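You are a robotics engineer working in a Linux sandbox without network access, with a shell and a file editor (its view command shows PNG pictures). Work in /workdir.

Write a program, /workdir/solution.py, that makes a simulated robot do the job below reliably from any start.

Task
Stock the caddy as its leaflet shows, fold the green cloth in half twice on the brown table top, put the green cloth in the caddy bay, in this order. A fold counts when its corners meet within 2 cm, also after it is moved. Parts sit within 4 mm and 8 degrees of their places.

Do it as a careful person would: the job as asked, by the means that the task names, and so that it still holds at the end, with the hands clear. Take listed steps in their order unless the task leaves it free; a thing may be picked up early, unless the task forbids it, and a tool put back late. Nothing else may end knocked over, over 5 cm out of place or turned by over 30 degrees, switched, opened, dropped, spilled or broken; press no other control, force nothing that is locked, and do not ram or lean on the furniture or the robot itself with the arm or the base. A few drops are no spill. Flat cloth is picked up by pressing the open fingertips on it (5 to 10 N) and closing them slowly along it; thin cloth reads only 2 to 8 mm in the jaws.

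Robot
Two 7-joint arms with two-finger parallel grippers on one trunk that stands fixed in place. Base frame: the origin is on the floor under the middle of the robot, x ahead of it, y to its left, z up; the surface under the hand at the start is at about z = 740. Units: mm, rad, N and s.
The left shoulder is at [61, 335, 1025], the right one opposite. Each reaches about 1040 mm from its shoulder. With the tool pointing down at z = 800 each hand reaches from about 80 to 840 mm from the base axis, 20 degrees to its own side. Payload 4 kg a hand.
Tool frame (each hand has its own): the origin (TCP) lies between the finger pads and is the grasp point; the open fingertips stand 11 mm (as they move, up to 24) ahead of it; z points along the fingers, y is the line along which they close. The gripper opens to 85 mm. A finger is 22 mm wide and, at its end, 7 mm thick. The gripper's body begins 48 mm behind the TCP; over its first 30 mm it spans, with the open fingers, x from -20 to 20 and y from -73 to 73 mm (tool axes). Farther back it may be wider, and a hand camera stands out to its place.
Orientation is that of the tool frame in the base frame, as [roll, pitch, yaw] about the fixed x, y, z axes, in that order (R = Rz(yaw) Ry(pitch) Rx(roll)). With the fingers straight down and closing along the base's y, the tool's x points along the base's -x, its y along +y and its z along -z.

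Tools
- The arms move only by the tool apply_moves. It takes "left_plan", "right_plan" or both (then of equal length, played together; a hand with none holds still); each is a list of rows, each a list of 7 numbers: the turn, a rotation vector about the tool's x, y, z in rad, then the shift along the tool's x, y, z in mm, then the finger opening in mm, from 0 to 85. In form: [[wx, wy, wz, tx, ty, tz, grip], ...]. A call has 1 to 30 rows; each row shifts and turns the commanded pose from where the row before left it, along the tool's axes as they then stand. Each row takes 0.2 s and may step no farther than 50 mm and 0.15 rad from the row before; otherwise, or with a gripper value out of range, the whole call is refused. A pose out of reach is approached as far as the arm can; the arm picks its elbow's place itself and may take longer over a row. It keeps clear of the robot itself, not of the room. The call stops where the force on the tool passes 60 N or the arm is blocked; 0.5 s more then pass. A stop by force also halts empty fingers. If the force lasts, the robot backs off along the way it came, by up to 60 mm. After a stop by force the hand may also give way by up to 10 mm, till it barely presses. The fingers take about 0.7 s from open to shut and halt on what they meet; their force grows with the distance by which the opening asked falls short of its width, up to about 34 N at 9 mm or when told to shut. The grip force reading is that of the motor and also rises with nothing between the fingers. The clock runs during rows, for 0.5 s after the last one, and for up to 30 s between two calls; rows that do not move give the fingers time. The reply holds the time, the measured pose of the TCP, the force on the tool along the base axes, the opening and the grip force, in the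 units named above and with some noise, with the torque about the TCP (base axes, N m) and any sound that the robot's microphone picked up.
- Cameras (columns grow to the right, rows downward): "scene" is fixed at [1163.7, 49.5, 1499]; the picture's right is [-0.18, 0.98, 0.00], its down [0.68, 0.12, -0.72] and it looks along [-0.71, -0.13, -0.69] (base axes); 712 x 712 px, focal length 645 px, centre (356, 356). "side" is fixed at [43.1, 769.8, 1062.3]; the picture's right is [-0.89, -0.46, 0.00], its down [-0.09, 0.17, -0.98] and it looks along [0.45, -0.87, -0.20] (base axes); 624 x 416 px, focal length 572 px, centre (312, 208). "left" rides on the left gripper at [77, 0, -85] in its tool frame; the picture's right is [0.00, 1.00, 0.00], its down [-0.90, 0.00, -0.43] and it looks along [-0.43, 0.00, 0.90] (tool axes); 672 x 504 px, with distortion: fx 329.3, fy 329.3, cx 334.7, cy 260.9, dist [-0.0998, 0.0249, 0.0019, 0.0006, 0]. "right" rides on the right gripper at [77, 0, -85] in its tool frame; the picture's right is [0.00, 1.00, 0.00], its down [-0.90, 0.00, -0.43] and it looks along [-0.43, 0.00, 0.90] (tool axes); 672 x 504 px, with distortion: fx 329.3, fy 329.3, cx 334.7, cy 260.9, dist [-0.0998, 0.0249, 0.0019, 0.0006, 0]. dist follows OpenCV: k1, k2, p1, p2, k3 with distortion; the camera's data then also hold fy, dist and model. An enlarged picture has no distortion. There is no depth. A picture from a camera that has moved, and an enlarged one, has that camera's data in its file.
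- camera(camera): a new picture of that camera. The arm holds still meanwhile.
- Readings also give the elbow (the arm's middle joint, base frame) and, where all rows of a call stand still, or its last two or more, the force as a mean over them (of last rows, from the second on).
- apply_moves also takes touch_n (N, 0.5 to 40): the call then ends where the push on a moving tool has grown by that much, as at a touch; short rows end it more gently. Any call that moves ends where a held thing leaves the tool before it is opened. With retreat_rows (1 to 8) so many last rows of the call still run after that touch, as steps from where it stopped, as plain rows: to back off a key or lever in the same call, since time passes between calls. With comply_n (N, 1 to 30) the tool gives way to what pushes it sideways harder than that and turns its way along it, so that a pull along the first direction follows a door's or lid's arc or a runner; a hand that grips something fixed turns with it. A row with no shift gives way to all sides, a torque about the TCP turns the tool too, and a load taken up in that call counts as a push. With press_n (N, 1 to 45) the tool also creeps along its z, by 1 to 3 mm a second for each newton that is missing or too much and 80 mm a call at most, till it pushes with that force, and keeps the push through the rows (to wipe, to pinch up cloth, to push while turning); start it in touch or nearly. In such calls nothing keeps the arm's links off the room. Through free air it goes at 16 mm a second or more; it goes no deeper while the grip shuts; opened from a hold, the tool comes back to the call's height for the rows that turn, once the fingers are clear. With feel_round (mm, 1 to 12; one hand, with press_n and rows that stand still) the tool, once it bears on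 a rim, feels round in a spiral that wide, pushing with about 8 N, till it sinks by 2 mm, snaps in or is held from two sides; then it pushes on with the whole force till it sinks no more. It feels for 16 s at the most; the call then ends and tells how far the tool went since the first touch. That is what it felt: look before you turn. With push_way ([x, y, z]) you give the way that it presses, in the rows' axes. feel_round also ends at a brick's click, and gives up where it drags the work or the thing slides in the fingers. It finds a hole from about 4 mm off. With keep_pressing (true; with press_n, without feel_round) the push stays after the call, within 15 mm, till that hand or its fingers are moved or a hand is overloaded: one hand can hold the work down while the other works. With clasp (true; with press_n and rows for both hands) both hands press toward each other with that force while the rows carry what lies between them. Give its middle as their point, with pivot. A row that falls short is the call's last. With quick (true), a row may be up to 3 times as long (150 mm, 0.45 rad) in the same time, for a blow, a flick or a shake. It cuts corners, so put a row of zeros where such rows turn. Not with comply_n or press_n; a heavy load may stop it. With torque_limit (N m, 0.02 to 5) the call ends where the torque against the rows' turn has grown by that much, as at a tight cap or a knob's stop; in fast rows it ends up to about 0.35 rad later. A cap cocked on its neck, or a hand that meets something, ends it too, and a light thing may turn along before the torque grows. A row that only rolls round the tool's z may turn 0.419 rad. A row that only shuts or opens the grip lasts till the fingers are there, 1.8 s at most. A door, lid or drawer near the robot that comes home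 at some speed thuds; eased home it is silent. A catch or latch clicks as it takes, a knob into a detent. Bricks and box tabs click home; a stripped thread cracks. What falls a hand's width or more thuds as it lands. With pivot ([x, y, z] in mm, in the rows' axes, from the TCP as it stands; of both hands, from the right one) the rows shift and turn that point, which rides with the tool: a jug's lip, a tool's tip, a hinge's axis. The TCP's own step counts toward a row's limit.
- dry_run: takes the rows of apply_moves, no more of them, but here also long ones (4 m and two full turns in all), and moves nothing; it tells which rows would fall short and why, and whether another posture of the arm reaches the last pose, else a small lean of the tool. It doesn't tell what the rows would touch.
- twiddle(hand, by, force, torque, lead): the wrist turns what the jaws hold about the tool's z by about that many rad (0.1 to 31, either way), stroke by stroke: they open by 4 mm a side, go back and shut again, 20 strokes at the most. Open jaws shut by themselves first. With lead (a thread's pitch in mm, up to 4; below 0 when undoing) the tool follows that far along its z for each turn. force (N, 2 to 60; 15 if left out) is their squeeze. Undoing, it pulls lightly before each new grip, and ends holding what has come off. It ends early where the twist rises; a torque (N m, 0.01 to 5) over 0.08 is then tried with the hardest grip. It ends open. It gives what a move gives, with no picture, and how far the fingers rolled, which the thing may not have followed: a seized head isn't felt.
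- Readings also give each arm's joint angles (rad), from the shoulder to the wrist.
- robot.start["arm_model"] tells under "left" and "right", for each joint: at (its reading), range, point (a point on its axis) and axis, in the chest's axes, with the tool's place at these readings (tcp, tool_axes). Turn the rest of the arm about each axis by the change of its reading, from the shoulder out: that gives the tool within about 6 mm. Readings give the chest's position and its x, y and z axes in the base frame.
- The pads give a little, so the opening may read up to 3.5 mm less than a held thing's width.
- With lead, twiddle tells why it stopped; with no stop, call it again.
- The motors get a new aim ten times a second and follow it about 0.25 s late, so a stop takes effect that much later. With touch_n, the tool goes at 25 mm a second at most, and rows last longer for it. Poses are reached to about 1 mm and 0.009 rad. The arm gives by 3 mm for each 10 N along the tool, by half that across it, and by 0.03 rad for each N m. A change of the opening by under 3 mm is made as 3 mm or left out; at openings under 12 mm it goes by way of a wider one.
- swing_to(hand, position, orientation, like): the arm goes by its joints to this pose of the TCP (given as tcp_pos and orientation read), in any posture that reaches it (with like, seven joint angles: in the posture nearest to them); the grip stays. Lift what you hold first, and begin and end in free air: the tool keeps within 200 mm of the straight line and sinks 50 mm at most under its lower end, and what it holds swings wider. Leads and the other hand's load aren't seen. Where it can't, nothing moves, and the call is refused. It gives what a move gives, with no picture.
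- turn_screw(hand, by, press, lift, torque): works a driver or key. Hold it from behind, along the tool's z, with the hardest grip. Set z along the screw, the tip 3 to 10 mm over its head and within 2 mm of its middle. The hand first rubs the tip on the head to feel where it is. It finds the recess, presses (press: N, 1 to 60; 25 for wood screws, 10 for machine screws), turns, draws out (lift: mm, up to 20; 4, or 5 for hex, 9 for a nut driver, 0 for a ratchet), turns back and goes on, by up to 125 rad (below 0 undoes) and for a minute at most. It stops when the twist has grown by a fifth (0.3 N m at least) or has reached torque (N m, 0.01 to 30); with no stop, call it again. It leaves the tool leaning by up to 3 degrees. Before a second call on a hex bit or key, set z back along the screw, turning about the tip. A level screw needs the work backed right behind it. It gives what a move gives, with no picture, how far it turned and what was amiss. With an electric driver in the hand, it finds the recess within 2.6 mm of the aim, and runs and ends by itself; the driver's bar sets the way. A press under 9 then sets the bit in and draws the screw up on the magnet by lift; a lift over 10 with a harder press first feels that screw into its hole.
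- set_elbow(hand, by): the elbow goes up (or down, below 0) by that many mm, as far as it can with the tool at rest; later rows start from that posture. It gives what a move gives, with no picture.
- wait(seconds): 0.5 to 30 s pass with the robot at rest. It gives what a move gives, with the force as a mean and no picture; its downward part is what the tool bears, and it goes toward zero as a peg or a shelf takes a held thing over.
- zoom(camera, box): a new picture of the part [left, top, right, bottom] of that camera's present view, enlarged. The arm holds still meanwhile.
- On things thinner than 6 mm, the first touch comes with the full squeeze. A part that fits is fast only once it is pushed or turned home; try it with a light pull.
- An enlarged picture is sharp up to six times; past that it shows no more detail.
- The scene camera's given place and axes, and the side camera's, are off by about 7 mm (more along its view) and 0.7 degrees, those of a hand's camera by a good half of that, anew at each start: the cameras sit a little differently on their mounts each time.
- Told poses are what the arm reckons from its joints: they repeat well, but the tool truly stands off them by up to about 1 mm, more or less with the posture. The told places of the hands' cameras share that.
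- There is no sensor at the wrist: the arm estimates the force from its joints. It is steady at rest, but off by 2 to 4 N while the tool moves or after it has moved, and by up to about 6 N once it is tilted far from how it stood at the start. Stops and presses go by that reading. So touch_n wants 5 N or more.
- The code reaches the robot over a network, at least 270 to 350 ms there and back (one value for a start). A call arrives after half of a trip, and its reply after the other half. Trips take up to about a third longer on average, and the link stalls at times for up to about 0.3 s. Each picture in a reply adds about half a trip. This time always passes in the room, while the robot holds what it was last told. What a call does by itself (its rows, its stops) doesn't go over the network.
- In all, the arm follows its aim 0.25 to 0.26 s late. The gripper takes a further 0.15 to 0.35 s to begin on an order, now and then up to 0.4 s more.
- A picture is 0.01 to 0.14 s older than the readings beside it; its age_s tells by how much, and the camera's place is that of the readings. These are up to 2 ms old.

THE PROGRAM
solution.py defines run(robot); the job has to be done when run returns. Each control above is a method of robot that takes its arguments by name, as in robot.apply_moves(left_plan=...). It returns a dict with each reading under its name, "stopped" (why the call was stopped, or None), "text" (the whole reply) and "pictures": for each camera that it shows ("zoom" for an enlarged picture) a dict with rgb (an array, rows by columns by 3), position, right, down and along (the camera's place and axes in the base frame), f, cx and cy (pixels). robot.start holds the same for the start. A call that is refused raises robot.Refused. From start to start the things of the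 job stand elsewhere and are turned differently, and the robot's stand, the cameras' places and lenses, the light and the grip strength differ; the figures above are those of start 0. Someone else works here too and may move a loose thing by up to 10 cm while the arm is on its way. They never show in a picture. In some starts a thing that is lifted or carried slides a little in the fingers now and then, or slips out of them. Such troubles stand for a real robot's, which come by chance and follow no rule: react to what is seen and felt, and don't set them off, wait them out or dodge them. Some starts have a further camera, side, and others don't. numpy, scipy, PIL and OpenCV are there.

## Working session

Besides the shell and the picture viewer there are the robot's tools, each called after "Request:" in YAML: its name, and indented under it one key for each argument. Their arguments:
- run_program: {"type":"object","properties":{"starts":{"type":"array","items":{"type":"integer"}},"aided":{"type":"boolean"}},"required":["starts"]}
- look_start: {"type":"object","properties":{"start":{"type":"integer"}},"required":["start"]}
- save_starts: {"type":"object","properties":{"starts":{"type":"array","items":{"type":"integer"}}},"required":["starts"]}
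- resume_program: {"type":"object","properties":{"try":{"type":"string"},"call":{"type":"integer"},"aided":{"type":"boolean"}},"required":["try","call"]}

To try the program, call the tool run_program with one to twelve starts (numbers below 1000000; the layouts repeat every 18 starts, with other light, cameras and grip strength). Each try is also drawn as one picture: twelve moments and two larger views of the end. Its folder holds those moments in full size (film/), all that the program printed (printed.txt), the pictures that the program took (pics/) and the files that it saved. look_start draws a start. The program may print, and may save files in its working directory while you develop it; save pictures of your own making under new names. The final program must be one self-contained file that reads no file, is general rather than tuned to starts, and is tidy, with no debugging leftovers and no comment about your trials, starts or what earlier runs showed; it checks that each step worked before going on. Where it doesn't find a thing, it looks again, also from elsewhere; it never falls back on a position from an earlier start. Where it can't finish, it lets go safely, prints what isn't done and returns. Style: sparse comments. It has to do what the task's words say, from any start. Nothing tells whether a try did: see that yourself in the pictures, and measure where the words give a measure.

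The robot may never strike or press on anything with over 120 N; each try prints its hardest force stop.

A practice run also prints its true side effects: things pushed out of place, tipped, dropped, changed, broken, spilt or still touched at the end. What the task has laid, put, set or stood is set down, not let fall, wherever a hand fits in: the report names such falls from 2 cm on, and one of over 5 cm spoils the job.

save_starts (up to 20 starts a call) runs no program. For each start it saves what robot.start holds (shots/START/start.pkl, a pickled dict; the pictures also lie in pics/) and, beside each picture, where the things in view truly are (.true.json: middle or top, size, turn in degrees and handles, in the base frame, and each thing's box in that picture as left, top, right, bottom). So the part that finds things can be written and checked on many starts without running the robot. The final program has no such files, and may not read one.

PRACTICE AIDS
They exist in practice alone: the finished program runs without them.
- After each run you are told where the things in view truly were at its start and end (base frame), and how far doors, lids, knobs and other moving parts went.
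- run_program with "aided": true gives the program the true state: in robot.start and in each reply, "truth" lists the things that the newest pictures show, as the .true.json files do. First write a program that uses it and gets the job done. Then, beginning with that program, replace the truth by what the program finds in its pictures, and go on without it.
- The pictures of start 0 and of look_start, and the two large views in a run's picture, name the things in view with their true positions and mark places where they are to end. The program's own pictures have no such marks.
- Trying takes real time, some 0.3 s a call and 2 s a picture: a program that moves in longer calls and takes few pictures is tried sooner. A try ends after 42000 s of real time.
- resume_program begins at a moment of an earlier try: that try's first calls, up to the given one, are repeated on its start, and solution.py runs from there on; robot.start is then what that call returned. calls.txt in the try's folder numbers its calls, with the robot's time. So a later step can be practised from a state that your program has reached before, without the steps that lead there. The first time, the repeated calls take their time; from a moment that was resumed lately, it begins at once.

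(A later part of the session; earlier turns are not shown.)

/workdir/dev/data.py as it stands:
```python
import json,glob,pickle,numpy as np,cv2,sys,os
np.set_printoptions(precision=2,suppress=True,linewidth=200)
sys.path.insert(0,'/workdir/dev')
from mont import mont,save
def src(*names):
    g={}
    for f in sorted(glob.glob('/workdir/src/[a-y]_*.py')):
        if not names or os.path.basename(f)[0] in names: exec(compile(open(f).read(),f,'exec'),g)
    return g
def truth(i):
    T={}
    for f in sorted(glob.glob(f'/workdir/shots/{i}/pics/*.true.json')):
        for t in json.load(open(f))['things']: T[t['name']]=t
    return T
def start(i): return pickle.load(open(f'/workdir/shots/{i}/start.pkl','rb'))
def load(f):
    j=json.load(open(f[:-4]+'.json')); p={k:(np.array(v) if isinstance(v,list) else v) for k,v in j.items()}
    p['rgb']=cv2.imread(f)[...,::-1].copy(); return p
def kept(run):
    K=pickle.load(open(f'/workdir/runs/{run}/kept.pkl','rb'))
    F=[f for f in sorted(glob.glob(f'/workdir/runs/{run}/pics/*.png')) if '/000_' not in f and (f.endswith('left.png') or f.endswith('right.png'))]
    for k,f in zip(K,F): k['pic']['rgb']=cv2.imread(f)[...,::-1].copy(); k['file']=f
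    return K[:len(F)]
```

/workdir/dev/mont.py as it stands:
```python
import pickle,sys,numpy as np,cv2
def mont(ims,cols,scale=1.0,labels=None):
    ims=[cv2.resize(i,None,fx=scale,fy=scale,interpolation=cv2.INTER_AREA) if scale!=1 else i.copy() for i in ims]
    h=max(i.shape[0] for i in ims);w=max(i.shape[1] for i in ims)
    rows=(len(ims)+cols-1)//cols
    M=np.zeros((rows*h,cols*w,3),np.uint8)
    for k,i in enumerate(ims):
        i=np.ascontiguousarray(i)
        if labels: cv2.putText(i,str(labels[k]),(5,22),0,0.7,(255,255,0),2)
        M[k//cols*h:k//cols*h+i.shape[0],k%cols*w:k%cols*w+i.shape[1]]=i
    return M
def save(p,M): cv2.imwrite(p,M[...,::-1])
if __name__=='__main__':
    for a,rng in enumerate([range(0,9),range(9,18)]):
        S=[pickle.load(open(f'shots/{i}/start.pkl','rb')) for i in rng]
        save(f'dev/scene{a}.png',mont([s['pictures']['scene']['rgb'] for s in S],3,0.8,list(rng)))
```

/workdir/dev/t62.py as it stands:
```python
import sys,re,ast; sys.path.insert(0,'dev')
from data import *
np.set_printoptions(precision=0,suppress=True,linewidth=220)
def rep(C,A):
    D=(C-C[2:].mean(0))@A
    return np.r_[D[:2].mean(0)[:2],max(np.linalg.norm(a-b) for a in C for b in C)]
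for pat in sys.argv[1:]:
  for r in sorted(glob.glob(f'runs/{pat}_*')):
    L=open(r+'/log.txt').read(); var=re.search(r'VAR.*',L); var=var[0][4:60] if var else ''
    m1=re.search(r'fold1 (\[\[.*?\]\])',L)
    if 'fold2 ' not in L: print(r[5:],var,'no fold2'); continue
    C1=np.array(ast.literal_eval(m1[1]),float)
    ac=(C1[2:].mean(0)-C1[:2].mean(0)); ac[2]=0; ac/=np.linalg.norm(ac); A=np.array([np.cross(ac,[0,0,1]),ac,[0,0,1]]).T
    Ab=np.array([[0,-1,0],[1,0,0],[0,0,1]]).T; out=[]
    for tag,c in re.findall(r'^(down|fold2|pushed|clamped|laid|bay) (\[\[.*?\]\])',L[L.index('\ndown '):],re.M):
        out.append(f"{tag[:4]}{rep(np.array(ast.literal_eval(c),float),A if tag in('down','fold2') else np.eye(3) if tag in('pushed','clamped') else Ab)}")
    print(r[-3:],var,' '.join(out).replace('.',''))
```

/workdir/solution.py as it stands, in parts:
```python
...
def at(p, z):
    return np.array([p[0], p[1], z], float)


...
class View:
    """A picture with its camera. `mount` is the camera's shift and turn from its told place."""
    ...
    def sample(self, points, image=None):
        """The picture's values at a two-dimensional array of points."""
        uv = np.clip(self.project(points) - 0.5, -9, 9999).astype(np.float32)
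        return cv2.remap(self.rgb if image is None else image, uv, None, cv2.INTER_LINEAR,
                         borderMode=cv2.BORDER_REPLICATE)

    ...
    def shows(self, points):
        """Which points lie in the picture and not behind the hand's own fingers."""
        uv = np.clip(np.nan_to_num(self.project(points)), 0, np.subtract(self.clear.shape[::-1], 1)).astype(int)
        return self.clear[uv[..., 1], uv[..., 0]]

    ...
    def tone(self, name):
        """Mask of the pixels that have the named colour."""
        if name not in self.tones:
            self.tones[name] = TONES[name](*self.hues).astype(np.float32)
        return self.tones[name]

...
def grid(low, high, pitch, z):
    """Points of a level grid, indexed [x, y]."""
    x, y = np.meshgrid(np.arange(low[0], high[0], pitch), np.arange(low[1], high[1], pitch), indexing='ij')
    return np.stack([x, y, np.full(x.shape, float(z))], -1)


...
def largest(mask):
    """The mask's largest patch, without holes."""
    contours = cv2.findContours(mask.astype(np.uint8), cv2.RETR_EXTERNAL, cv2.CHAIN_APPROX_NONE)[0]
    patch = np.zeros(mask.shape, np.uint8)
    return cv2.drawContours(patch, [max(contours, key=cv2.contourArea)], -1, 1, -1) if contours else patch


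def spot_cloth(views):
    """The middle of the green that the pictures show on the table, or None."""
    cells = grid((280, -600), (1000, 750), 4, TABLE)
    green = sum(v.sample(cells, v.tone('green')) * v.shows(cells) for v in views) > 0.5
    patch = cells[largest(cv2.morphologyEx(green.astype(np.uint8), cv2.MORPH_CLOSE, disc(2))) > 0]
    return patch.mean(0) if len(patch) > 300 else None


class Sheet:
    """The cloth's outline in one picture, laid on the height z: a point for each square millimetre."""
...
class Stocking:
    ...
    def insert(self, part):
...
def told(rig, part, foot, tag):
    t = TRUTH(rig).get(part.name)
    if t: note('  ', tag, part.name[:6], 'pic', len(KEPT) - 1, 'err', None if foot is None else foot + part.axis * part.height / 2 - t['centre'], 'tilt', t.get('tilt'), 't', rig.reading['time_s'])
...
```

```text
truly, at the end (base frame, mm): blue caddy middle [550.0, -361.0, 773.0], turned -89.0 degrees; filler tub middle [421.0, -305.0, 767.0], turned -124.0 degrees; roller sleeve middle [422.0, -371.0, 800.0], turned -113.0 degrees; stain bottle middle [424.0, -428.0, 779.0], turned -171.0 degrees; green cloth middle [595.0, -366.0, 752.0], its own corners [[677.0, -280.0, 748.0], [667.0, -286.0, 752.0], [668.0, -281.0, 747.0], [663.0, -282.0, 748.0]], 27% lying open; brown table top top [680.0, 175.0, 740.0], turned -90.0 degrees; caddy bay top [585.0, -361.0, 746.0], turned -89.0 degrees; white mailer front wall middle [404.0, 520.0, 741.0], turned to 0.0 degrees (shut 90.0, open 0.0); white mailer right front ear middle [405.0, 410.0, 741.0], turned to -0.0 degrees (shut 90.0, open 0.0); white mailer middle [490.0, 520.0, 741.0], turned -90.0 degrees; white mailer right outer wall middle [490.0, 402.0, 741.0], turned to -0.0 degrees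 (shut 90.0, open 0.0); white mailer left front ear middle [405.0, 630.0, 741.0], turned to -0.0 degrees (shut 90.0, open 0.0); white mailer right wall top middle [490.0, 369.0, 741.0], turned to 0.0 degrees (shut 90.0, open 0.0); white mailer right inner wall middle [490.0, 337.0, 741.0], turned to 0.0 degrees (shut 90.0, open 0.0); white mailer left outer wall middle [490.0, 638.0, 741.0], turned to -0.0 degrees (shut 90.0, open 0.0); white mailer back wall middle [576.0, 520.0, 741.0], turned to -0.0 degrees (shut 90.0, open 0.0)
truly, parts that move: white mailer right inner wall turns from 90 (shut) to 0 (open) degrees: 0 at the start, 0 to 0 on the way, 0 at the end; white mailer front wall turns from 90 (shut) to 0 (open) degrees: 0 at the start, 0 to 0 on the way, 0 at the end; white mailer right front ear turns from 90 (shut) to 0 (open) degrees: -0 at the start, -0 to -0 on the way, -0 at the end; white mailer right outer wall turns from 90 (shut) to 0 (open) degrees: -0 at the start, -0 to -0 on the way, -0 at the end; white mailer left front ear turns from 90 (shut) to 0 (open) degrees: -0 at the start, -0 to -0 on the way, -0 at the end; white mailer right wall top turns from 90 (shut) to 0 (open) degrees: 0 at the start, 0 to 0 on the way, 0 at the end; white mailer left outer wall turns from 90 (shut) to 0 (open) degrees: -0 at the start, -0 to -0 on the way, -0 at the end; white mailer back wall turns from 90 (shut) to 0 (open) degrees: -0 at the start, -0 to -0 on the way, -0 at the end

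start 429: the program ran to its end; ended at 310 s after 143 calls; force stops 0; side effects: none; picture: runs/048_start429/film.png
truly, at the start (base frame, mm): blue caddy middle [571.0, -253.0, 773.0], turned 90.0 degrees; filler tub middle [468.0, -81.0, 761.0], turned -104.0 degrees; roller sleeve middle [541.0, -69.0, 778.0], turned 39.0 degrees; stain bottle middle [703.0, -9.0, 774.0], turned -43.0 degrees; green cloth middle [593.0, 180.0, 741.0], its own corners [[430.0, -8.0, 741.0], [734.0, -10.0, 741.0], [745.0, 354.0, 741.0], [442.0, 357.0, 741.0]], 100% lying open; brown table top top [680.0, 275.0, 740.0], turned -90.0 degrees; caddy bay top [536.0, -253.0, 746.0], turned 90.0 degrees; white mailer right inner wall middle [490.0, 437.0, 741.0], turned to 0.0 degrees (shut 90.0, open 0.0); white mailer right wall top middle [490.0, 469.0, 741.0], turned to 0.0 degrees (shut 90.0, open 0.0); white mailer right outer wall middle [490.0, 502.0, 741.0], turned to -0.0 degrees (shut 90.0, open 0.0); white mailer right back ear middle [574.0, 510.0, 741.0], turned to 0.0 degrees (shut 90.0, open 0.0); white mailer right front ear middle [405.0, 510.0, 741.0], turned to -0.0 degrees (shut 90.0, open 0.0)
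truly, at the end (base frame, mm): blue caddy middle [571.0, -253.0, 773.0], turned 90.0 degrees; filler tub middle [698.0, -314.0, 767.0], turned 1.0 degrees; roller sleeve middle [699.0, -247.0, 800.0], turned 166.0 degrees; stain bottle middle [699.0, -192.0, 779.0], turned -135.0 degrees; green cloth middle [546.0, -259.0, 751.0], its own corners [[628.0, -173.0, 750.0], [621.0, -179.0, 752.0], [624.0, -176.0, 747.0], [618.0, -176.0, 748.0]], 27% lying open; caddy bay top [536.0, -253.0, 746.0], turned 90.0 degrees; white mailer right front ear middle [405.0, 510.0, 741.0], turned to -0.0 degrees (shut 90.0, open 0.0); white mailer right wall top middle [490.0, 469.0, 741.0], turned to 0.0 degrees (shut 90.0, open 0.0); white mailer right outer wall middle [490.0, 502.0, 741.0], turned to -0.0 degrees (shut 90.0, open 0.0); white mailer right inner wall middle [490.0, 437.0, 741.0], turned to 0.0 degrees (shut 90.0, open 0.0); white mailer front wall middle [404.0, 620.0, 741.0], turned to 0.0 degrees (shut 90.0, open 0.0); white mailer middle [490.0, 620.0, 741.0], turned -90.0 degrees; white mailer right back ear middle [574.0, 510.0, 741.0], turned to 0.0 degrees (shut 90.0, open 0.0); white mailer back wall middle [576.0, 620.0, 741.0], turned to -0.0 degrees (shut 90.0, open 0.0); white mailer left front ear middle [405.0, 730.0, 741.0], turned to -0.0 degrees (shut 90.0, open 0.0); white mailer left outer wall middle [490.0, 738.0, 741.0], turned to -0.0 degrees (shut 90.0, open 0.0)
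truly, parts that move: white mailer right inner wall turns from 90 (shut) to 0 (open) degrees: 0 at the start, 0 to 0 on the way, 0 at the end; white mailer right wall top turns from 90 (shut) to 0 (open) degrees: 0 at the start, 0 to 0 on the way, 0 at the end; white mailer right outer wall turns from 90 (shut) to 0 (open) degrees: -0 at the start, -0 to -0 on the way, -0 at the end; white mailer right back ear turns from 90 (shut) to 0 (open) degrees: 0 at the start, 0 to 0 on the way, 0 at the end; white mailer right front ear turns from 90 (shut) to 0 (open) degrees: -0 at the start, -0 to -0 on the way, -0 at the end; white mailer front wall turns from 90 (shut) to 0 (open) degrees: 0 at the start, 0 to 0 on the way, 0 at the end; white mailer back wall turns from 90 (shut) to 0 (open) degrees: -0 at the start, -0 to -0 on the way, -0 at the end; white mailer left front ear turns from 90 (shut) to 0 (open) degrees: -0 at the start, -0 to -0 on the way, -0 at the end

start 430: the program ran to its end; ended at 300 s after 140 calls; force stops 0; side effects: none; picture: runs/048_start430/film.png
truly, at the start (base frame, mm): blue caddy middle [568.0, -298.0, 773.0], turned -94.0 degrees; filler tub middle [510.0, -130.0, 761.0], turned 78.0 degrees; roller sleeve middle [750.0, -70.0, 778.0], turned -169.0 degrees; stain bottle middle [730.0, -134.0, 773.0], turned -177.0 degrees; green cloth middle [586.0, 166.0, 741.0], its own corners [[452.0, -43.0, 741.0], [754.0, -1.0, 741.0], [712.0, 361.0, 741.0], [411.0, 318.0, 741.0]], 100% lying open; brown table top top [730.0, 225.0, 740.0], turned -90.0 degrees; caddy bay top [603.0, -301.0, 746.0], turned -94.0 degrees
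truly, at the end (base frame, mm): blue caddy middle [568.0, -298.0, 773.0], turned -94.0 degrees; filler tub middle [445.0, -230.0, 767.0], turned 67.0 degrees; roller sleeve middle [440.0, -297.0, 800.0], turned 23.0 degrees; stain bottle middle [436.0, -351.0, 779.0], turned 104.0 degrees; green cloth middle [612.0, -305.0, 754.0], its own corners [[700.0, -228.0, 747.0], [692.0, -237.0, 753.0], [692.0, -229.0, 747.0], [687.0, -230.0, 749.0]], 25% lying open; brown table top top [730.0, 225.0, 740.0], turned -90.0 degrees; caddy bay top [603.0, -301.0, 746.0], turned -94.0 degrees; white mailer right front ear middle [455.0, 460.0, 741.0], turned to -0.0 degrees (shut 90.0, open 0.0); white mailer front wall middle [454.0, 570.0, 741.0], turned to 0.0 degrees (shut 90.0, open 0.0); white mailer right outer wall middle [540.0, 452.0, 741.0], turned to -0.0 degrees (shut 90.0, open 0.0); white mailer right wall top middle [540.0, 419.0, 741.0], turned to 0.0 degrees (shut 90.0, open 0.0); white mailer middle [540.0, 570.0, 741.0], turned -90.0 degrees; white mailer right inner wall middle [540.0, 387.0, 741.0], turned to 0.0 degrees (shut 90.0, open 0.0); white mailer left front ear middle [455.0, 680.0, 741.0], turned to -0.0 degrees (shut 90.0, open 0.0); white mailer right back ear middle [624.0, 460.0, 741.0], turned to 0.0 degrees (shut 90.0, open 0.0); white mailer back wall middle [626.0, 570.0, 741.0], turned to -0.0 degrees (shut 90.0, open 0.0)
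truly, parts that move: white mailer right front ear turns from 90 (shut) to 0 (open) degrees: -0 at the start, -0 to -0 on the way, -0 at the end; white mailer front wall turns from 90 (shut) to 0 (open) degrees: 0 at the start, 0 to 0 on the way, 0 at the end; white mailer right outer wall turns from 90 (shut) to 0 (open) degrees: -0 at the start, -0 to -0 on the way, -0 at the end; white mailer right wall top turns from 90 (shut) to 0 (open) degrees: 0 at the start, 0 to 0 on the way, 0 at the end; white mailer right inner wall turns from 90 (shut) to 0 (open) degrees: 0 at the start, 0 to 0 on the way, 0 at the end; white mailer right back ear turns from 90 (shut) to 0 (open) degrees: 0 at the start, 0 to 0 on the way, 0 at the end; white mailer back wall turns from 90 (shut) to 0 (open) degrees: -0 at the start, -0 to -0 on the way, -0 at the end; white mailer left outer wall turns from 90 (shut) to 0 (open) degrees: -0 at the start, -0 to -0 on the way, -0 at the end

start 431: the program ran to its end; ended at 290 s after 139 calls; force stops 0; side effects: none; picture: runs/048_start431/film.png
truly, at the start (base frame, mm): blue caddy middle [545.0, -367.0, 773.0], turned -89.0 degrees; filler tub middle [631.0, -197.0, 761.0], turned 122.0 degrees; roller sleeve middle [479.0, -162.0, 778.0], turned -133.0 degrees; stain bottle middle [405.0, -229.0, 773.0], turned -40.0 degrees; green cloth middle [557.0, 68.0, 741.0], its own corners [[380.0, -107.0, 741.0], [684.0, -132.0, 741.0], [722.0, 231.0, 741.0], [418.0, 255.0, 741.0]], 100% lying open; brown table top top [680.0, 175.0, 740.0], turned -90.0 degrees; caddy bay top [580.0, -367.0, 746.0], turned -89.0 degrees; leaflet middle [858.0, -118.0, 873.0], turned -96.0 degrees
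truly, at the end (base frame, mm): blue caddy middle [545.0, -367.0, 773.0], turned -89.0 degrees; filler tub middle [417.0, -309.0, 767.0], turned 107.0 degrees; roller sleeve middle [418.0, -376.0, 800.0], turned -163.0 degrees; stain bottle middle [419.0, -432.0, 779.0], turned -48.0 degrees; green cloth middle [594.0, -373.0, 754.0], its own corners [[681.0, -294.0, 748.0], [672.0, -296.0, 751.0], [675.0, -297.0, 747.0], [668.0, -296.0, 748.0]], 26% lying open; brown table top top [680.0, 175.0, 740.0], turned -90.0 degrees; caddy bay top [580.0, -367.0, 746.0], turned -89.0 degrees; white mailer front wall middle [404.0, 520.0, 741.0], turned to 0.0 degrees (shut 90.0, open 0.0); white mailer right front ear middle [405.0, 410.0, 741.0], turned to -0.0 degrees (shut 90.0, open 0.0); white mailer middle [490.0, 520.0, 741.0], turned -90.0 degrees; white mailer right outer wall middle [490.0, 402.0, 741.0], turned to -0.0 degrees (shut 90.0, open 0.0); white mailer right wall top middle [490.0, 369.0, 741.0], turned to 0.0 degrees (shut 90.0, open 0.0); white mailer right inner wall middle [490.0, 337.0, 741.0], turned to 0.0 degrees (shut 90.0, open 0.0); white mailer back wall middle [576.0, 520.0, 741.0], turned to -0.0 degrees (shut 90.0, open 0.0); white mailer right back ear middle [575.0, 410.0, 741.0], turned to 0.0 degrees (shut 90.0, open 0.0); white mailer lid middle [660.0, 520.0, 741.0], turned to -0.0 degrees (shut 90.0, open 0.0)
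truly, parts that move: white mailer front wall turns from 90 (shut) to 0 (open) degrees: 0 at the start, 0 to 0 on the way, 0 at the end; white mailer right front ear turns from 90 (shut) to 0 (open) degrees: -0 at the start, -0 to -0 on the way, -0 at the end; white mailer right outer wall turns from 90 (shut) to 0 (open) degrees: -0 at the start, -0 to -0 on the way, -0 at the end; white mailer right wall top turns from 90 (shut) to 0 (open) degrees: 0 at the start, 0 to 0 on the way, 0 at the end; white mailer right inner wall turns from 90 (shut) to 0 (open) degrees: 0 at the start, 0 to 0 on the way, 0 at the end; white mailer back wall turns from 90 (shut) to 0 (open) degrees: -0 at the start, -0 to -0 on the way, -0 at the end; white mailer right back ear turns from 90 (shut) to 0 (open) degrees: 0 at the start, 0 to 0 on the way, 0 at the end; white mailer lid turns from 90 (shut) to 0 (open) degrees: -0 at the start, -0 to -0 on the way, -0 at the end

start 432: the program ran to its end; ended at 436 s after 209 calls; force stops 0; side effects: none; picture: runs/048_start432/film.png
truly, at the start (base frame, mm): blue caddy middle [570.0, -308.0, 773.0], turned -90.0 degrees; filler tub middle [717.0, -26.0, 761.0], turned 116.0 degrees; roller sleeve middle [703.0, -115.0, 778.0], turned -26.0 degrees; stain bottle middle [401.0, -156.0, 773.0], turned 150.0 degrees; green cloth middle [547.0, 122.0, 741.0], its own corners [[386.0, -67.0, 741.0], [691.0, -67.0, 741.0], [699.0, 298.0, 741.0], [394.0, 298.0, 741.0]], 100% lying open; brown table top top [680.0, 225.0, 740.0], turned -90.0 degrees; caddy bay top [605.0, -308.0, 746.0], turned -90.0 degrees; white mailer right inner wall middle [490.0, 387.0, 741.0], turned to 0.0 degrees (shut 90.0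, open 0.0); white mailer right wall top middle [490.0, 419.0, 741.0], turned to 0.0 degrees (shut 90.0, open 0.0); white mailer right outer wall middle [490.0, 452.0, 741.0], turned to -0.0 degrees (shut 90.0, open 0.0); white mailer right back ear middle [574.0, 460.0, 741.0], turned to 0.0 degrees (shut 90.0, open 0.0); white mailer right front ear middle [405.0, 460.0, 741.0], turned to -0.0 degrees (shut 90.0, open 0.0); white mailer right lid wing middle [661.0, 472.0, 741.0], turned to 0.0 degrees (shut 90.0, open 0.0)
truly, at the end (base frame, mm): blue caddy middle [572.0, -309.0, 773.0], turned -90.0 degrees; filler tub middle [444.0, -249.0, 767.0], turned -69.0 degrees; roller sleeve middle [445.0, -316.0, 800.0], turned -103.0 degrees; stain bottle middle [445.0, -372.0, 779.0], turned 41.0 degrees; green cloth middle [622.0, -311.0, 756.0], its own corners [[703.0, -229.0, 748.0], [694.0, -234.0, 752.0], [696.0, -233.0, 747.0], [691.0, -233.0, 748.0]], 25% lying open; brown table top top [680.0, 225.0, 740.0], turned -90.0 degrees; caddy bay top [607.0, -309.0, 746.0], turned -90.0 degrees; white mailer right front ear middle [405.0, 460.0, 741.0], turned to -0.0 degrees (shut 90.0, open 0.0); white mailer front wall middle [404.0, 570.0, 741.0], turned to 0.0 degrees (shut 90.0, open 0.0); white mailer right outer wall middle [490.0, 452.0, 741.0], turned to -0.0 degrees (shut 90.0, open 0.0); white mailer right wall top middle [490.0, 419.0, 741.0], turned to 0.0 degrees (shut 90.0, open 0.0); white mailer middle [490.0, 570.0, 741.0], turned -90.0 degrees; white mailer right inner wall middle [490.0, 387.0, 741.0], turned to 0.0 degrees (shut 90.0, open 0.0); white mailer right back ear middle [574.0, 460.0, 741.0], turned to 0.0 degrees (shut 90.0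, open 0.0); white mailer left front ear middle [405.0, 680.0, 741.0], turned to -0.0 degrees (shut 90.0, open 0.0); white mailer back wall middle [576.0, 570.0, 741.0], turned to -0.0 degrees (shut 90.0, open 0.0)
truly, parts that move: white mailer right inner wall turns from 90 (shut) to 0 (open) degrees: 0 at the start, 0 to 0 on the way, 0 at the end; white mailer right wall top turns from 90 (shut) to 0 (open) degrees: 0 at the start, 0 to 0 on the way, 0 at the end; white mailer right outer wall turns from 90 (shut) to 0 (open) degrees: -0 at the start, -0 to -0 on the way, -0 at the end; white mailer right back ear turns from 90 (shut) to 0 (open) degrees: 0 at the start, 0 to 0 on the way, 0 at the end; white mailer right front ear turns from 90 (shut) to 0 (open) degrees: -0 at the start, -0 to -0 on the way, -0 at the end; white mailer right lid wing turns from 90 (shut) to 0 (open) degrees: 0 at the start, 0 to 0 on the way, 0 at the end; white mailer front wall turns from 90 (shut) to 0 (open) degrees: 0 at the start, 0 to 0 on the way, 0 at the end; white mailer back wall turns from 90 (shut) to 0 (open) degrees: -0 at the start, -0 to -0 on the way, -0 at the end

start 433: the program ran to its end; ended at 328 s after 151 calls; force stops 0; side effects: none; picture: runs/048_start433/film.png
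truly, at the start (base frame, mm): blue caddy middle [617.0, -213.0, 773.0], turned -86.0 degrees; filler tub middle [536.0, -36.0, 761.0], turned -29.0 degrees; roller sleeve middle [692.0, -16.0, 778.0], turned 94.0 degrees; stain bottle middle [608.0, -17.0, 773.0], turned 150.0 degrees; green cloth middle [673.0, 227.0, 742.0], its own corners [[555.0, 15.0, 741.0], [810.0, 69.0, 741.0], [796.0, 418.0, 742.0], [495.0, 375.0, 741.0]], 99% lying open; brown table top top [780.0, 325.0, 740.0], turned -90.0 degrees; caddy bay top [652.0, -211.0, 746.0], turned -86.0 degrees; white mailer right inner wall middle [590.0, 487.0, 741.0], turned to 0.0 degrees (shut 90.0, open 0.0); white mailer right wall top middle [590.0, 519.0, 741.0], turned to 0.0 degrees (shut 90.0, open 0.0); white mailer right front ear middle [505.0, 560.0, 741.0], turned to -0.0 degrees (shut 90.0, open 0.0); white mailer right outer wall middle [590.0, 552.0, 741.0], turned to -0.0 degrees (shut 90.0, open 0.0)
truly, at the end (base frame, mm): blue caddy middle [617.0, -213.0, 773.0], turned -86.0 degrees; filler tub middle [486.0, -162.0, 767.0], turned -78.0 degrees; roller sleeve middle [490.0, -229.0, 800.0], turned 69.0 degrees; stain bottle middle [493.0, -284.0, 779.0], turned -146.0 degrees; green cloth middle [665.0, -218.0, 754.0], its own corners [[744.0, -136.0, 750.0], [735.0, -140.0, 752.0], [738.0, -134.0, 747.0], [736.0, -134.0, 749.0]], 24% lying open; brown table top top [780.0, 325.0, 740.0], turned -90.0 degrees; caddy bay top [652.0, -211.0, 746.0], turned -86.0 degrees; white mailer right front ear middle [505.0, 560.0, 741.0], turned to -0.0 degrees (shut 90.0, open 0.0); white mailer right inner wall middle [590.0, 487.0, 741.0], turned to 0.0 degrees (shut 90.0, open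 0.0); white mailer right wall top middle [590.0, 519.0, 741.0], turned to 0.0 degrees (shut 90.0, open 0.0); white mailer right outer wall middle [590.0, 552.0, 741.0], turned to -0.0 degrees (shut 90.0, open 0.0); white mailer front wall middle [504.0, 670.0, 741.0], turned to 0.0 degrees (shut 90.0, open 0.0); white mailer middle [590.0, 670.0, 741.0], turned -90.0 degrees; white mailer right back ear middle [674.0, 560.0, 741.0], turned to 0.0 degrees (shut 90.0, open 0.0); white mailer back wall middle [676.0, 670.0, 741.0], turned to -0.0 degrees (shut 90.0, open 0.0)
truly, parts that move: white mailer right inner wall turns from 90 (shut) to 0 (open) degrees: 0 at the start, 0 to 0 on the way, 0 at the end; white mailer right wall top turns from 90 (shut) to 0 (open) degrees: 0 at the start, 0 to 0 on the way, 0 at the end; white mailer right front ear turns from 90 (shut) to 0 (open) degrees: -0 at the start, -0 to -0 on the way, -0 at the end; white mailer right outer wall turns from 90 (shut) to 0 (open) degrees: -0 at the start, -0 to -0 on the way, -0 at the end; white mailer front wall turns from 90 (shut) to 0 (open) degrees: 0 at the start, 0 to 0 on the way, 0 at the end; white mailer right back ear turns from 90 (shut) to 0 (open) degrees: 0 at the start, 0 to 0 on the way, 0 at the end; white mailer back wall turns from 90 (shut) to 0 (open) degrees: -0 at the start, -0 to -0 on the way, -0 at the end; white mailer right lid wing turns from 90 (shut) to 0 (open) degrees: 0 at the start, 0 to 0 on the way, 0 at the end

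start 434: the program ran to its end; ended at 360 s after 167 calls; force stops 0; side effects: none; picture: runs/048_start434/film.png
truly, at the start (base frame, mm): blue caddy middle [559.0, -338.0, 773.0], turned 87.0 degrees; filler tub middle [486.0, -115.0, 761.0], turned -24.0 degrees; roller sleeve middle [725.0, -142.0, 778.0], turned 81.0 degrees; stain bottle middle [561.0, -146.0, 773.0], turned -150.0 degrees; green cloth middle [531.0, 128.0, 741.0], its own corners [[332.0, -22.0, 741.0], [630.0, -87.0, 741.0], [716.0, 267.0, 741.0], [418.0, 332.0, 741.0]], 100% lying open; brown table top top [680.0, 225.0, 740.0], turned -90.0 degrees; caddy bay top [524.0, -336.0, 746.0], turned 87.0 degrees; leaflet middle [874.0, -209.0, 873.0], turned -86.0 degrees; white mailer right inner wall middle [490.0, 387.0, 741.0], turned to 0.0 degrees (shut 90.0, open 0.0)
truly, at the end (base frame, mm): blue caddy middle [559.0, -338.0, 773.0], turned 87.0 degrees; filler tub middle [682.0, -406.0, 767.0], turned 150.0 degrees; roller sleeve middle [687.0, -338.0, 800.0], turned 149.0 degrees; stain bottle middle [689.0, -283.0, 779.0], turned 101.0 degrees; green cloth middle [536.0, -343.0, 755.0], its own corners [[619.0, -258.0, 747.0], [615.0, -268.0, 753.0], [615.0, -267.0, 747.0], [608.0, -268.0, 749.0]], 25% lying open; brown table top top [680.0, 225.0, 740.0], turned -90.0 degrees; caddy bay top [524.0, -335.0, 746.0], turned 87.0 degrees; white mailer right front ear middle [405.0, 460.0, 741.0], turned to -0.0 degrees (shut 90.0, open 0.0); white mailer front wall middle [404.0, 570.0, 741.0], turned to 0.0 degrees (shut 90.0, open 0.0); white mailer right outer wall middle [490.0, 452.0, 741.0], turned to -0.0 degrees (shut 90.0, open 0.0);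 white mailer right wall top middle [490.0, 419.0, 741.0], turned to 0.0 degrees (shut 90.0, open 0.0); white mailer middle [490.0, 570.0, 741.0], turned -90.0 degrees; white mailer right inner wall middle [490.0, 387.0, 741.0], turned to 0.0 degrees (shut 90.0, open 0.0); white mailer right back ear middle [575.0, 460.0, 741.0], turned to 0.0 degrees (shut 90.0, open 0.0); white mailer left front ear middle [405.0, 680.0, 741.0], turned to -0.0 degrees (shut 90.0, open 0.0); white mailer back wall middle [576.0, 570.0, 741.0], turned to -0.0 degrees (shut 90.0, open 0.0)
truly, parts that move: white mailer right inner wall turns from 90 (shut) to 0 (open) degrees: 0 at the start, 0 to 0 on the way, 0 at the end; white mailer right front ear turns from 90 (shut) to 0 (open) degrees: -0 at the start, -0 to -0 on the way, -0 at the end; white mailer front wall turns from 90 (shut) to 0 (open) degrees: 0 at the start, 0 to 0 on the way, 0 at the end; white mailer right outer wall turns from 90 (shut) to 0 (open) degrees: -0 at the start, -0 to -0 on the way, -0 at the end; white mailer right wall top turns from 90 (shut) to 0 (open) degrees: 0 at the start, 0 to 0 on the way, 0 at the end; white mailer right back ear turns from 90 (shut) to 0 (open) degrees: 0 at the start, 0 to 0 on the way, 0 at the end; white mailer left front ear turns from 90 (shut) to 0 (open) degrees: -0 at the start, -0 to -0 on the way, -0 at the end; white mailer back wall turns from 90 (shut) to 0 (open) degrees: -0 at the start, -0 to -0 on the way, -0 at the end

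start 435: the program ran to its end; ended at 307 s after 139 calls; force stops 0; side effects: none; picture: runs/048_start435/film.png
truly, at the start (base frame, mm): blue caddy middle [586.0, -272.0, 773.0], turned 98.0 degrees; filler tub middle [480.0, -79.0, 761.0], turned -69.0 degrees; roller sleeve middle [788.0, -63.0, 778.0], turned -115.0 degrees; stain bottle middle [580.0, -102.0, 773.0], turned 115.0 degrees; green cloth middle [553.0, 152.0, 741.0], its own corners [[400.0, -44.0, 741.0], [705.0, -30.0, 741.0], [697.0, 334.0, 741.0], [393.0, 321.0, 741.0]], 100% lying open; brown table top top [730.0, 275.0, 740.0], turned -90.0 degrees; caddy bay top [551.0, -276.0, 746.0], turned 98.0 degrees; white mailer right inner wall middle [540.0, 437.0, 741.0], turned to 0.0 degrees (shut 90.0, open 0.0); white mailer right wall top middle [540.0, 469.0, 741.0], turned to 0.0 degrees (shut 90.0, open 0.0)
truly, at the end (base frame, mm): blue caddy middle [586.0, -272.0, 773.0], turned 98.0 degrees; filler tub middle [721.0, -314.0, 767.0], turned 44.0 degrees; roller sleeve middle [711.0, -248.0, 800.0], turned 163.0 degrees; stain bottle middle [704.0, -192.0, 779.0], turned 2.0 degrees; green cloth middle [558.0, -278.0, 753.0], its own corners [[634.0, -191.0, 749.0], [628.0, -197.0, 752.0], [631.0, -189.0, 747.0], [627.0, -191.0, 749.0]], 27% lying open; brown table top top [730.0, 275.0, 740.0], turned -90.0 degrees; caddy bay top [551.0, -276.0, 746.0], turned 98.0 degrees; white mailer right front ear middle [455.0, 510.0, 741.0], turned to -0.0 degrees (shut 90.0, open 0.0); white mailer front wall middle [454.0, 620.0, 741.0], turned to 0.0 degrees (shut 90.0, open 0.0); white mailer right wall top middle [540.0, 469.0, 741.0], turned to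 0.0 degrees (shut 90.0, open 0.0); white mailer right outer wall middle [540.0, 502.0, 741.0], turned to -0.0 degrees (shut 90.0, open 0.0); white mailer right inner wall middle [540.0, 437.0, 741.0], turned to 0.0 degrees (shut 90.0, open 0.0); white mailer middle [540.0, 620.0, 741.0], turned -90.0 degrees; white mailer right back ear middle [624.0, 510.0, 741.0], turned to 0.0 degrees (shut 90.0, open 0.0); white mailer left front ear middle [455.0, 730.0, 741.0], turned to -0.0 degrees (shut 90.0, open 0.0); white mailer back wall middle [626.0, 620.0, 741.0], turned to -0.0 degrees (shut 90.0, open 0.0)
truly, parts that move: white mailer right inner wall turns from 90 (shut) to 0 (open) degrees: 0 at the start, 0 to 0 on the way, 0 at the end; white mailer right wall top turns from 90 (shut) to 0 (open) degrees: 0 at the start, 0 to 0 on the way, 0 at the end; white mailer right front ear turns from 90 (shut) to 0 (open) degrees: -0 at the start, -0 to -0 on the way, -0 at the end; white mailer front wall turns from 90 (shut) to 0 (open) degrees: 0 at the start, 0 to 0 on the way, 0 at the end; white mailer right outer wall turns from 90 (shut) to 0 (open) degrees: -0 at the start, -0 to -0 on the way, -0 at the end; white mailer right back ear turns from 90 (shut) to 0 (open) degrees: 0 at the start, 0 to 0 on the way, 0 at the end; white mailer left front ear turns from 90 (shut) to 0 (open) degrees: -0 at the start, -0 to -0 on the way, -0 at the end; white mailer back wall turns from 90 (shut) to 0 (open) degrees: -0 at the start, -0 to -0 on the way, -0 at the end

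start 437: the program ran to its end; ended at 314 s after 141 calls; force stops 0; side effects: none; picture: runs/048_start437/film.png
truly, at the start (base frame, mm): blue caddy middle [610.0, -221.0, 773.0], turned -94.0 degrees; filler tub middle [632.0, -48.0, 761.0], turned -83.0 degrees; roller sleeve middle [514.0, -35.0, 778.0], turned -174.0 degrees; stain bottle middle [711.0, -20.0, 773.0], turned -94.0 degrees; green cloth middle [573.0, 241.0, 741.0], its own corners [[412.0, 51.0, 741.0], [717.0, 53.0, 741.0], [723.0, 418.0, 741.0], [418.0, 415.0, 741.0]], 100% lying open; brown table top top [730.0, 325.0, 740.0], turned -90.0 degrees; caddy bay top [645.0, -223.0, 746.0], turned -94.0 degrees; white mailer right inner wall middle [540.0, 487.0, 741.0], turned to 0.0 degrees (shut 90.0, open 0.0); white mailer right wall top middle [540.0, 519.0, 741.0], turned to 0.0 degrees (shut 90.0, open 0.0); white mailer right outer wall middle [540.0, 552.0, 741.0], turned to -0.0 degrees (shut 90.0, open 0.0)
truly, at the end (base frame, mm): blue caddy middle [609.0, -221.0, 773.0], turned -93.0 degrees; filler tub middle [485.0, -153.0, 767.0], turned -166.0 degrees; roller sleeve middle [481.0, -220.0, 800.0], turned 175.0 degrees; stain bottle middle [479.0, -276.0, 779.0], turned -34.0 degrees; green cloth middle [661.0, -236.0, 755.0], its own corners [[744.0, -154.0, 748.0], [737.0, -159.0, 752.0], [736.0, -159.0, 747.0], [734.0, -160.0, 748.0]], 25% lying open; brown table top top [730.0, 325.0, 740.0], turned -90.0 degrees; caddy bay top [644.0, -223.0, 746.0], turned -93.0 degrees; white mailer right front ear middle [455.0, 560.0, 741.0], turned to -0.0 degrees (shut 90.0, open 0.0); white mailer right inner wall middle [540.0, 487.0, 741.0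], turned to 0.0 degrees (shut 90.0, open 0.0); white mailer right wall top middle [540.0, 519.0, 741.0], turned to 0.0 degrees (shut 90.0, open 0.0); white mailer right outer wall middle [540.0, 552.0, 741.0], turned to -0.0 degrees (shut 90.0, open 0.0); white mailer front wall middle [454.0, 670.0, 741.0], turned to 0.0 degrees (shut 90.0, open 0.0); white mailer middle [540.0, 670.0, 741.0], turned -90.0 degrees; white mailer right back ear middle [625.0, 560.0, 741.0], turned to 0.0 degrees (shut 90.0, open 0.0); white mailer left front ear middle [455.0, 780.0, 741.0], turned to -0.0 degrees (shut 90.0, open 0.0); white mailer back wall middle [626.0, 670.0, 741.0], turned to -0.0 degrees (shut 90.0, open 0.0)
truly, parts that move: white mailer right inner wall turns from 90 (shut) to 0 (open) degrees: 0 at the start, 0 to 0 on the way, 0 at the end; white mailer right wall top turns from 90 (shut) to 0 (open) degrees: 0 at the start, 0 to 0 on the way, 0 at the end; white mailer right outer wall turns from 90 (shut) to 0 (open) degrees: -0 at the start, -0 to -0 on the way, -0 at the end; white mailer right front ear turns from 90 (shut) to 0 (open) degrees: -0 at the start, -0 to -0 on the way, -0 at the end; white mailer front wall turns from 90 (shut) to 0 (open) degrees: 0 at the start, 0 to 0 on the way, 0 at the end; white mailer right back ear turns from 90 (shut) to 0 (open) degrees: 0 at the start, 0 to 0 on the way, 0 at the end; white mailer left front ear turns from 90 (shut) to 0 (open) degrees: -0 at the start, -0 to -0 on the way, -0 at the end; white mailer back wall turns from 90 (shut) to 0 (open) degrees: -0 at the start, -0 to -0 on the way, -0 at the end
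```

```bash
cd /workdir; cp dev/final_046.py solution.py; python3 dev/t62.py 048; python3 dev/t74.py 048 | tail -3; grep -c MISHAP runs/048_*/log.txt | tr '\n' ' '; cat > dev/t77.py <<'E'
import sys; sys.path.insert(0,'dev')
from data import *
g=src(); g['note']=lambda *a:None; globals().update(g)
ims=[];lab=[]
for r in sorted(glob.glob(f'runs/{sys.argv[1]}_*')):
    for f in sorted(glob.glob(r+'/pics/*left.png'))[4:]:
        v=View(load(f),None,85); p=spot_cloth([v])
        if p is None or v.told[2]<1000: continue
        try: s=Sheet(v,p,744)
        except Exception: continue
        if 24000<s.area<36000: break
    else: continue
    a,b=np.meshgrid(np.arange(105,-105,-0.75),np.arange(110,-110,-0.75),indexing='ij')
    im=v.sample(at(s.centre,746)+a[...,None]*X+b[...,None]*Y).astype(np.uint8).copy()
    cv2.line(im,(5,270),(32,270),(255,255,0),2); ims.append(im); lab.append(r[-3:])
    f=sorted(glob.glob(r+'/pics/*right.png'))[-1]; v=View(load(f),None,85)
    cells=grid((300,-600),(900,0),3,752); gr=largest((v.sample(cells,v.tone('green'))*v.shows(cells))>0.5); M=cells[gr>0].mean(0)
    im=v.sample(at(M,752)-a[...,None]*Y+b[...,None]*X).astype(np.uint8).copy(); ims.append(im); lab.append('')
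save('dev/a.png',mont(ims,6,1,lab))
E
python3 dev/t77.py 048
```

```text
421 7 R 1 W 1 down[ 4 -8 31] fold[-3 -5 11] push[-2  0 11] clam[ 0  2 11] laid[ 9  2 22] bay[ 2  2 11]
423 9 R 1 W 1 down[-0 -6 34] fold[-5  3 10] push[-5  3 11] clam[-2  6 15] laid[10  8 32] bay[ 2  6 11]
424 10 R 1 W 3 down[ 2 -5 32] fold[-5  1 10] push[-5  2 11] clam[-3  4 15] laid[ 4  3 18] bay[ 0  5 13]
425 11 R 2 W 1 down[  2 -10  31] fold[-4 -3 10] push[-2  4 11] clam[-2  6 13] laid[ 6  6 16] bay[ 2  6 14]
429 15 R 2 W 1 down[ 3 -5 27] fold[-3  2  9] push[-4  3 10] clam[-2  4 11] laid[ 6  3 21] bay[ 0  4 11]
430 16 R 1 W 2 down[ 3 -4 28] fold[-3  3 10] push[-3  2 10] clam[-1  4 13] laid[ 3  3 14] bay[ 3  6 13]
431 17 R 2 W 3 down[ 2 -5 31] fold[-4  3 10] push[-6  4 10] clam[-4  8 14] laid[ 5  7 17] bay[-2  5 13]
432 0 R 1 W 2 down[ -1 -10  31] fold[-9 -3 14] push[-6  4 11] push[-6  4 12] clam[-4  6 14] laid[ 0  4 14] bay[-2  5 13]
433 1 R 2 W 2 down[-0 -9 31] fold[-6 -7 12] push[-4 -2 10] clam[-2  0 11] laid[ 4  0 13] bay[ 4  2 10]
434 2 R 2 W 2 down[-8 -4 31] fold[-11   4  16] push[-9  2 15] clam[-10   5  18] laid[ 1  6 26] bay[-4  6 15]
435 3 R 1 W 3 down[ 6 -7 28] fold[ 0 -1  8] push[-0  1 11] clam[ 2  2 12] laid[ 9  4 23] bay[ 4  2 10]
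437 5 R 2 W 3 down[-6 -6 27] fold[-10   0  15] push[-10   0  14] clam[-10   2  14] laid[ 6  6 33] bay[-3  6 12]
clamp [3.4 8.2 2.2 6.3] [0.7 0.8 0.7 1. ]
fold2 [-6.9  4.2 -1.2  1.7  2.3  6.2] [3.2 4.  2.9 3.6 0.5 1. ]
bay [-2.8 10.8  3.3  3.1 -0.5  4.8] [3.1 2.  2.7 2.4 0.9 1.5]
runs/048_start421/log.txt:1 runs/048_start423/log.txt:0 runs/048_start424/log.txt:0 runs/048_start425/log.txt:1 runs/048_start429/log.txt:0 runs/048_start430/log.txt:0 runs/048_start431/log.txt:0 runs/048_start432/log.txt:2 runs/048_start433/log.txt:0 runs/048_start434/log.txt:1 runs/048_start435/log.txt:0 runs/048_start437/log.txt:0 
```

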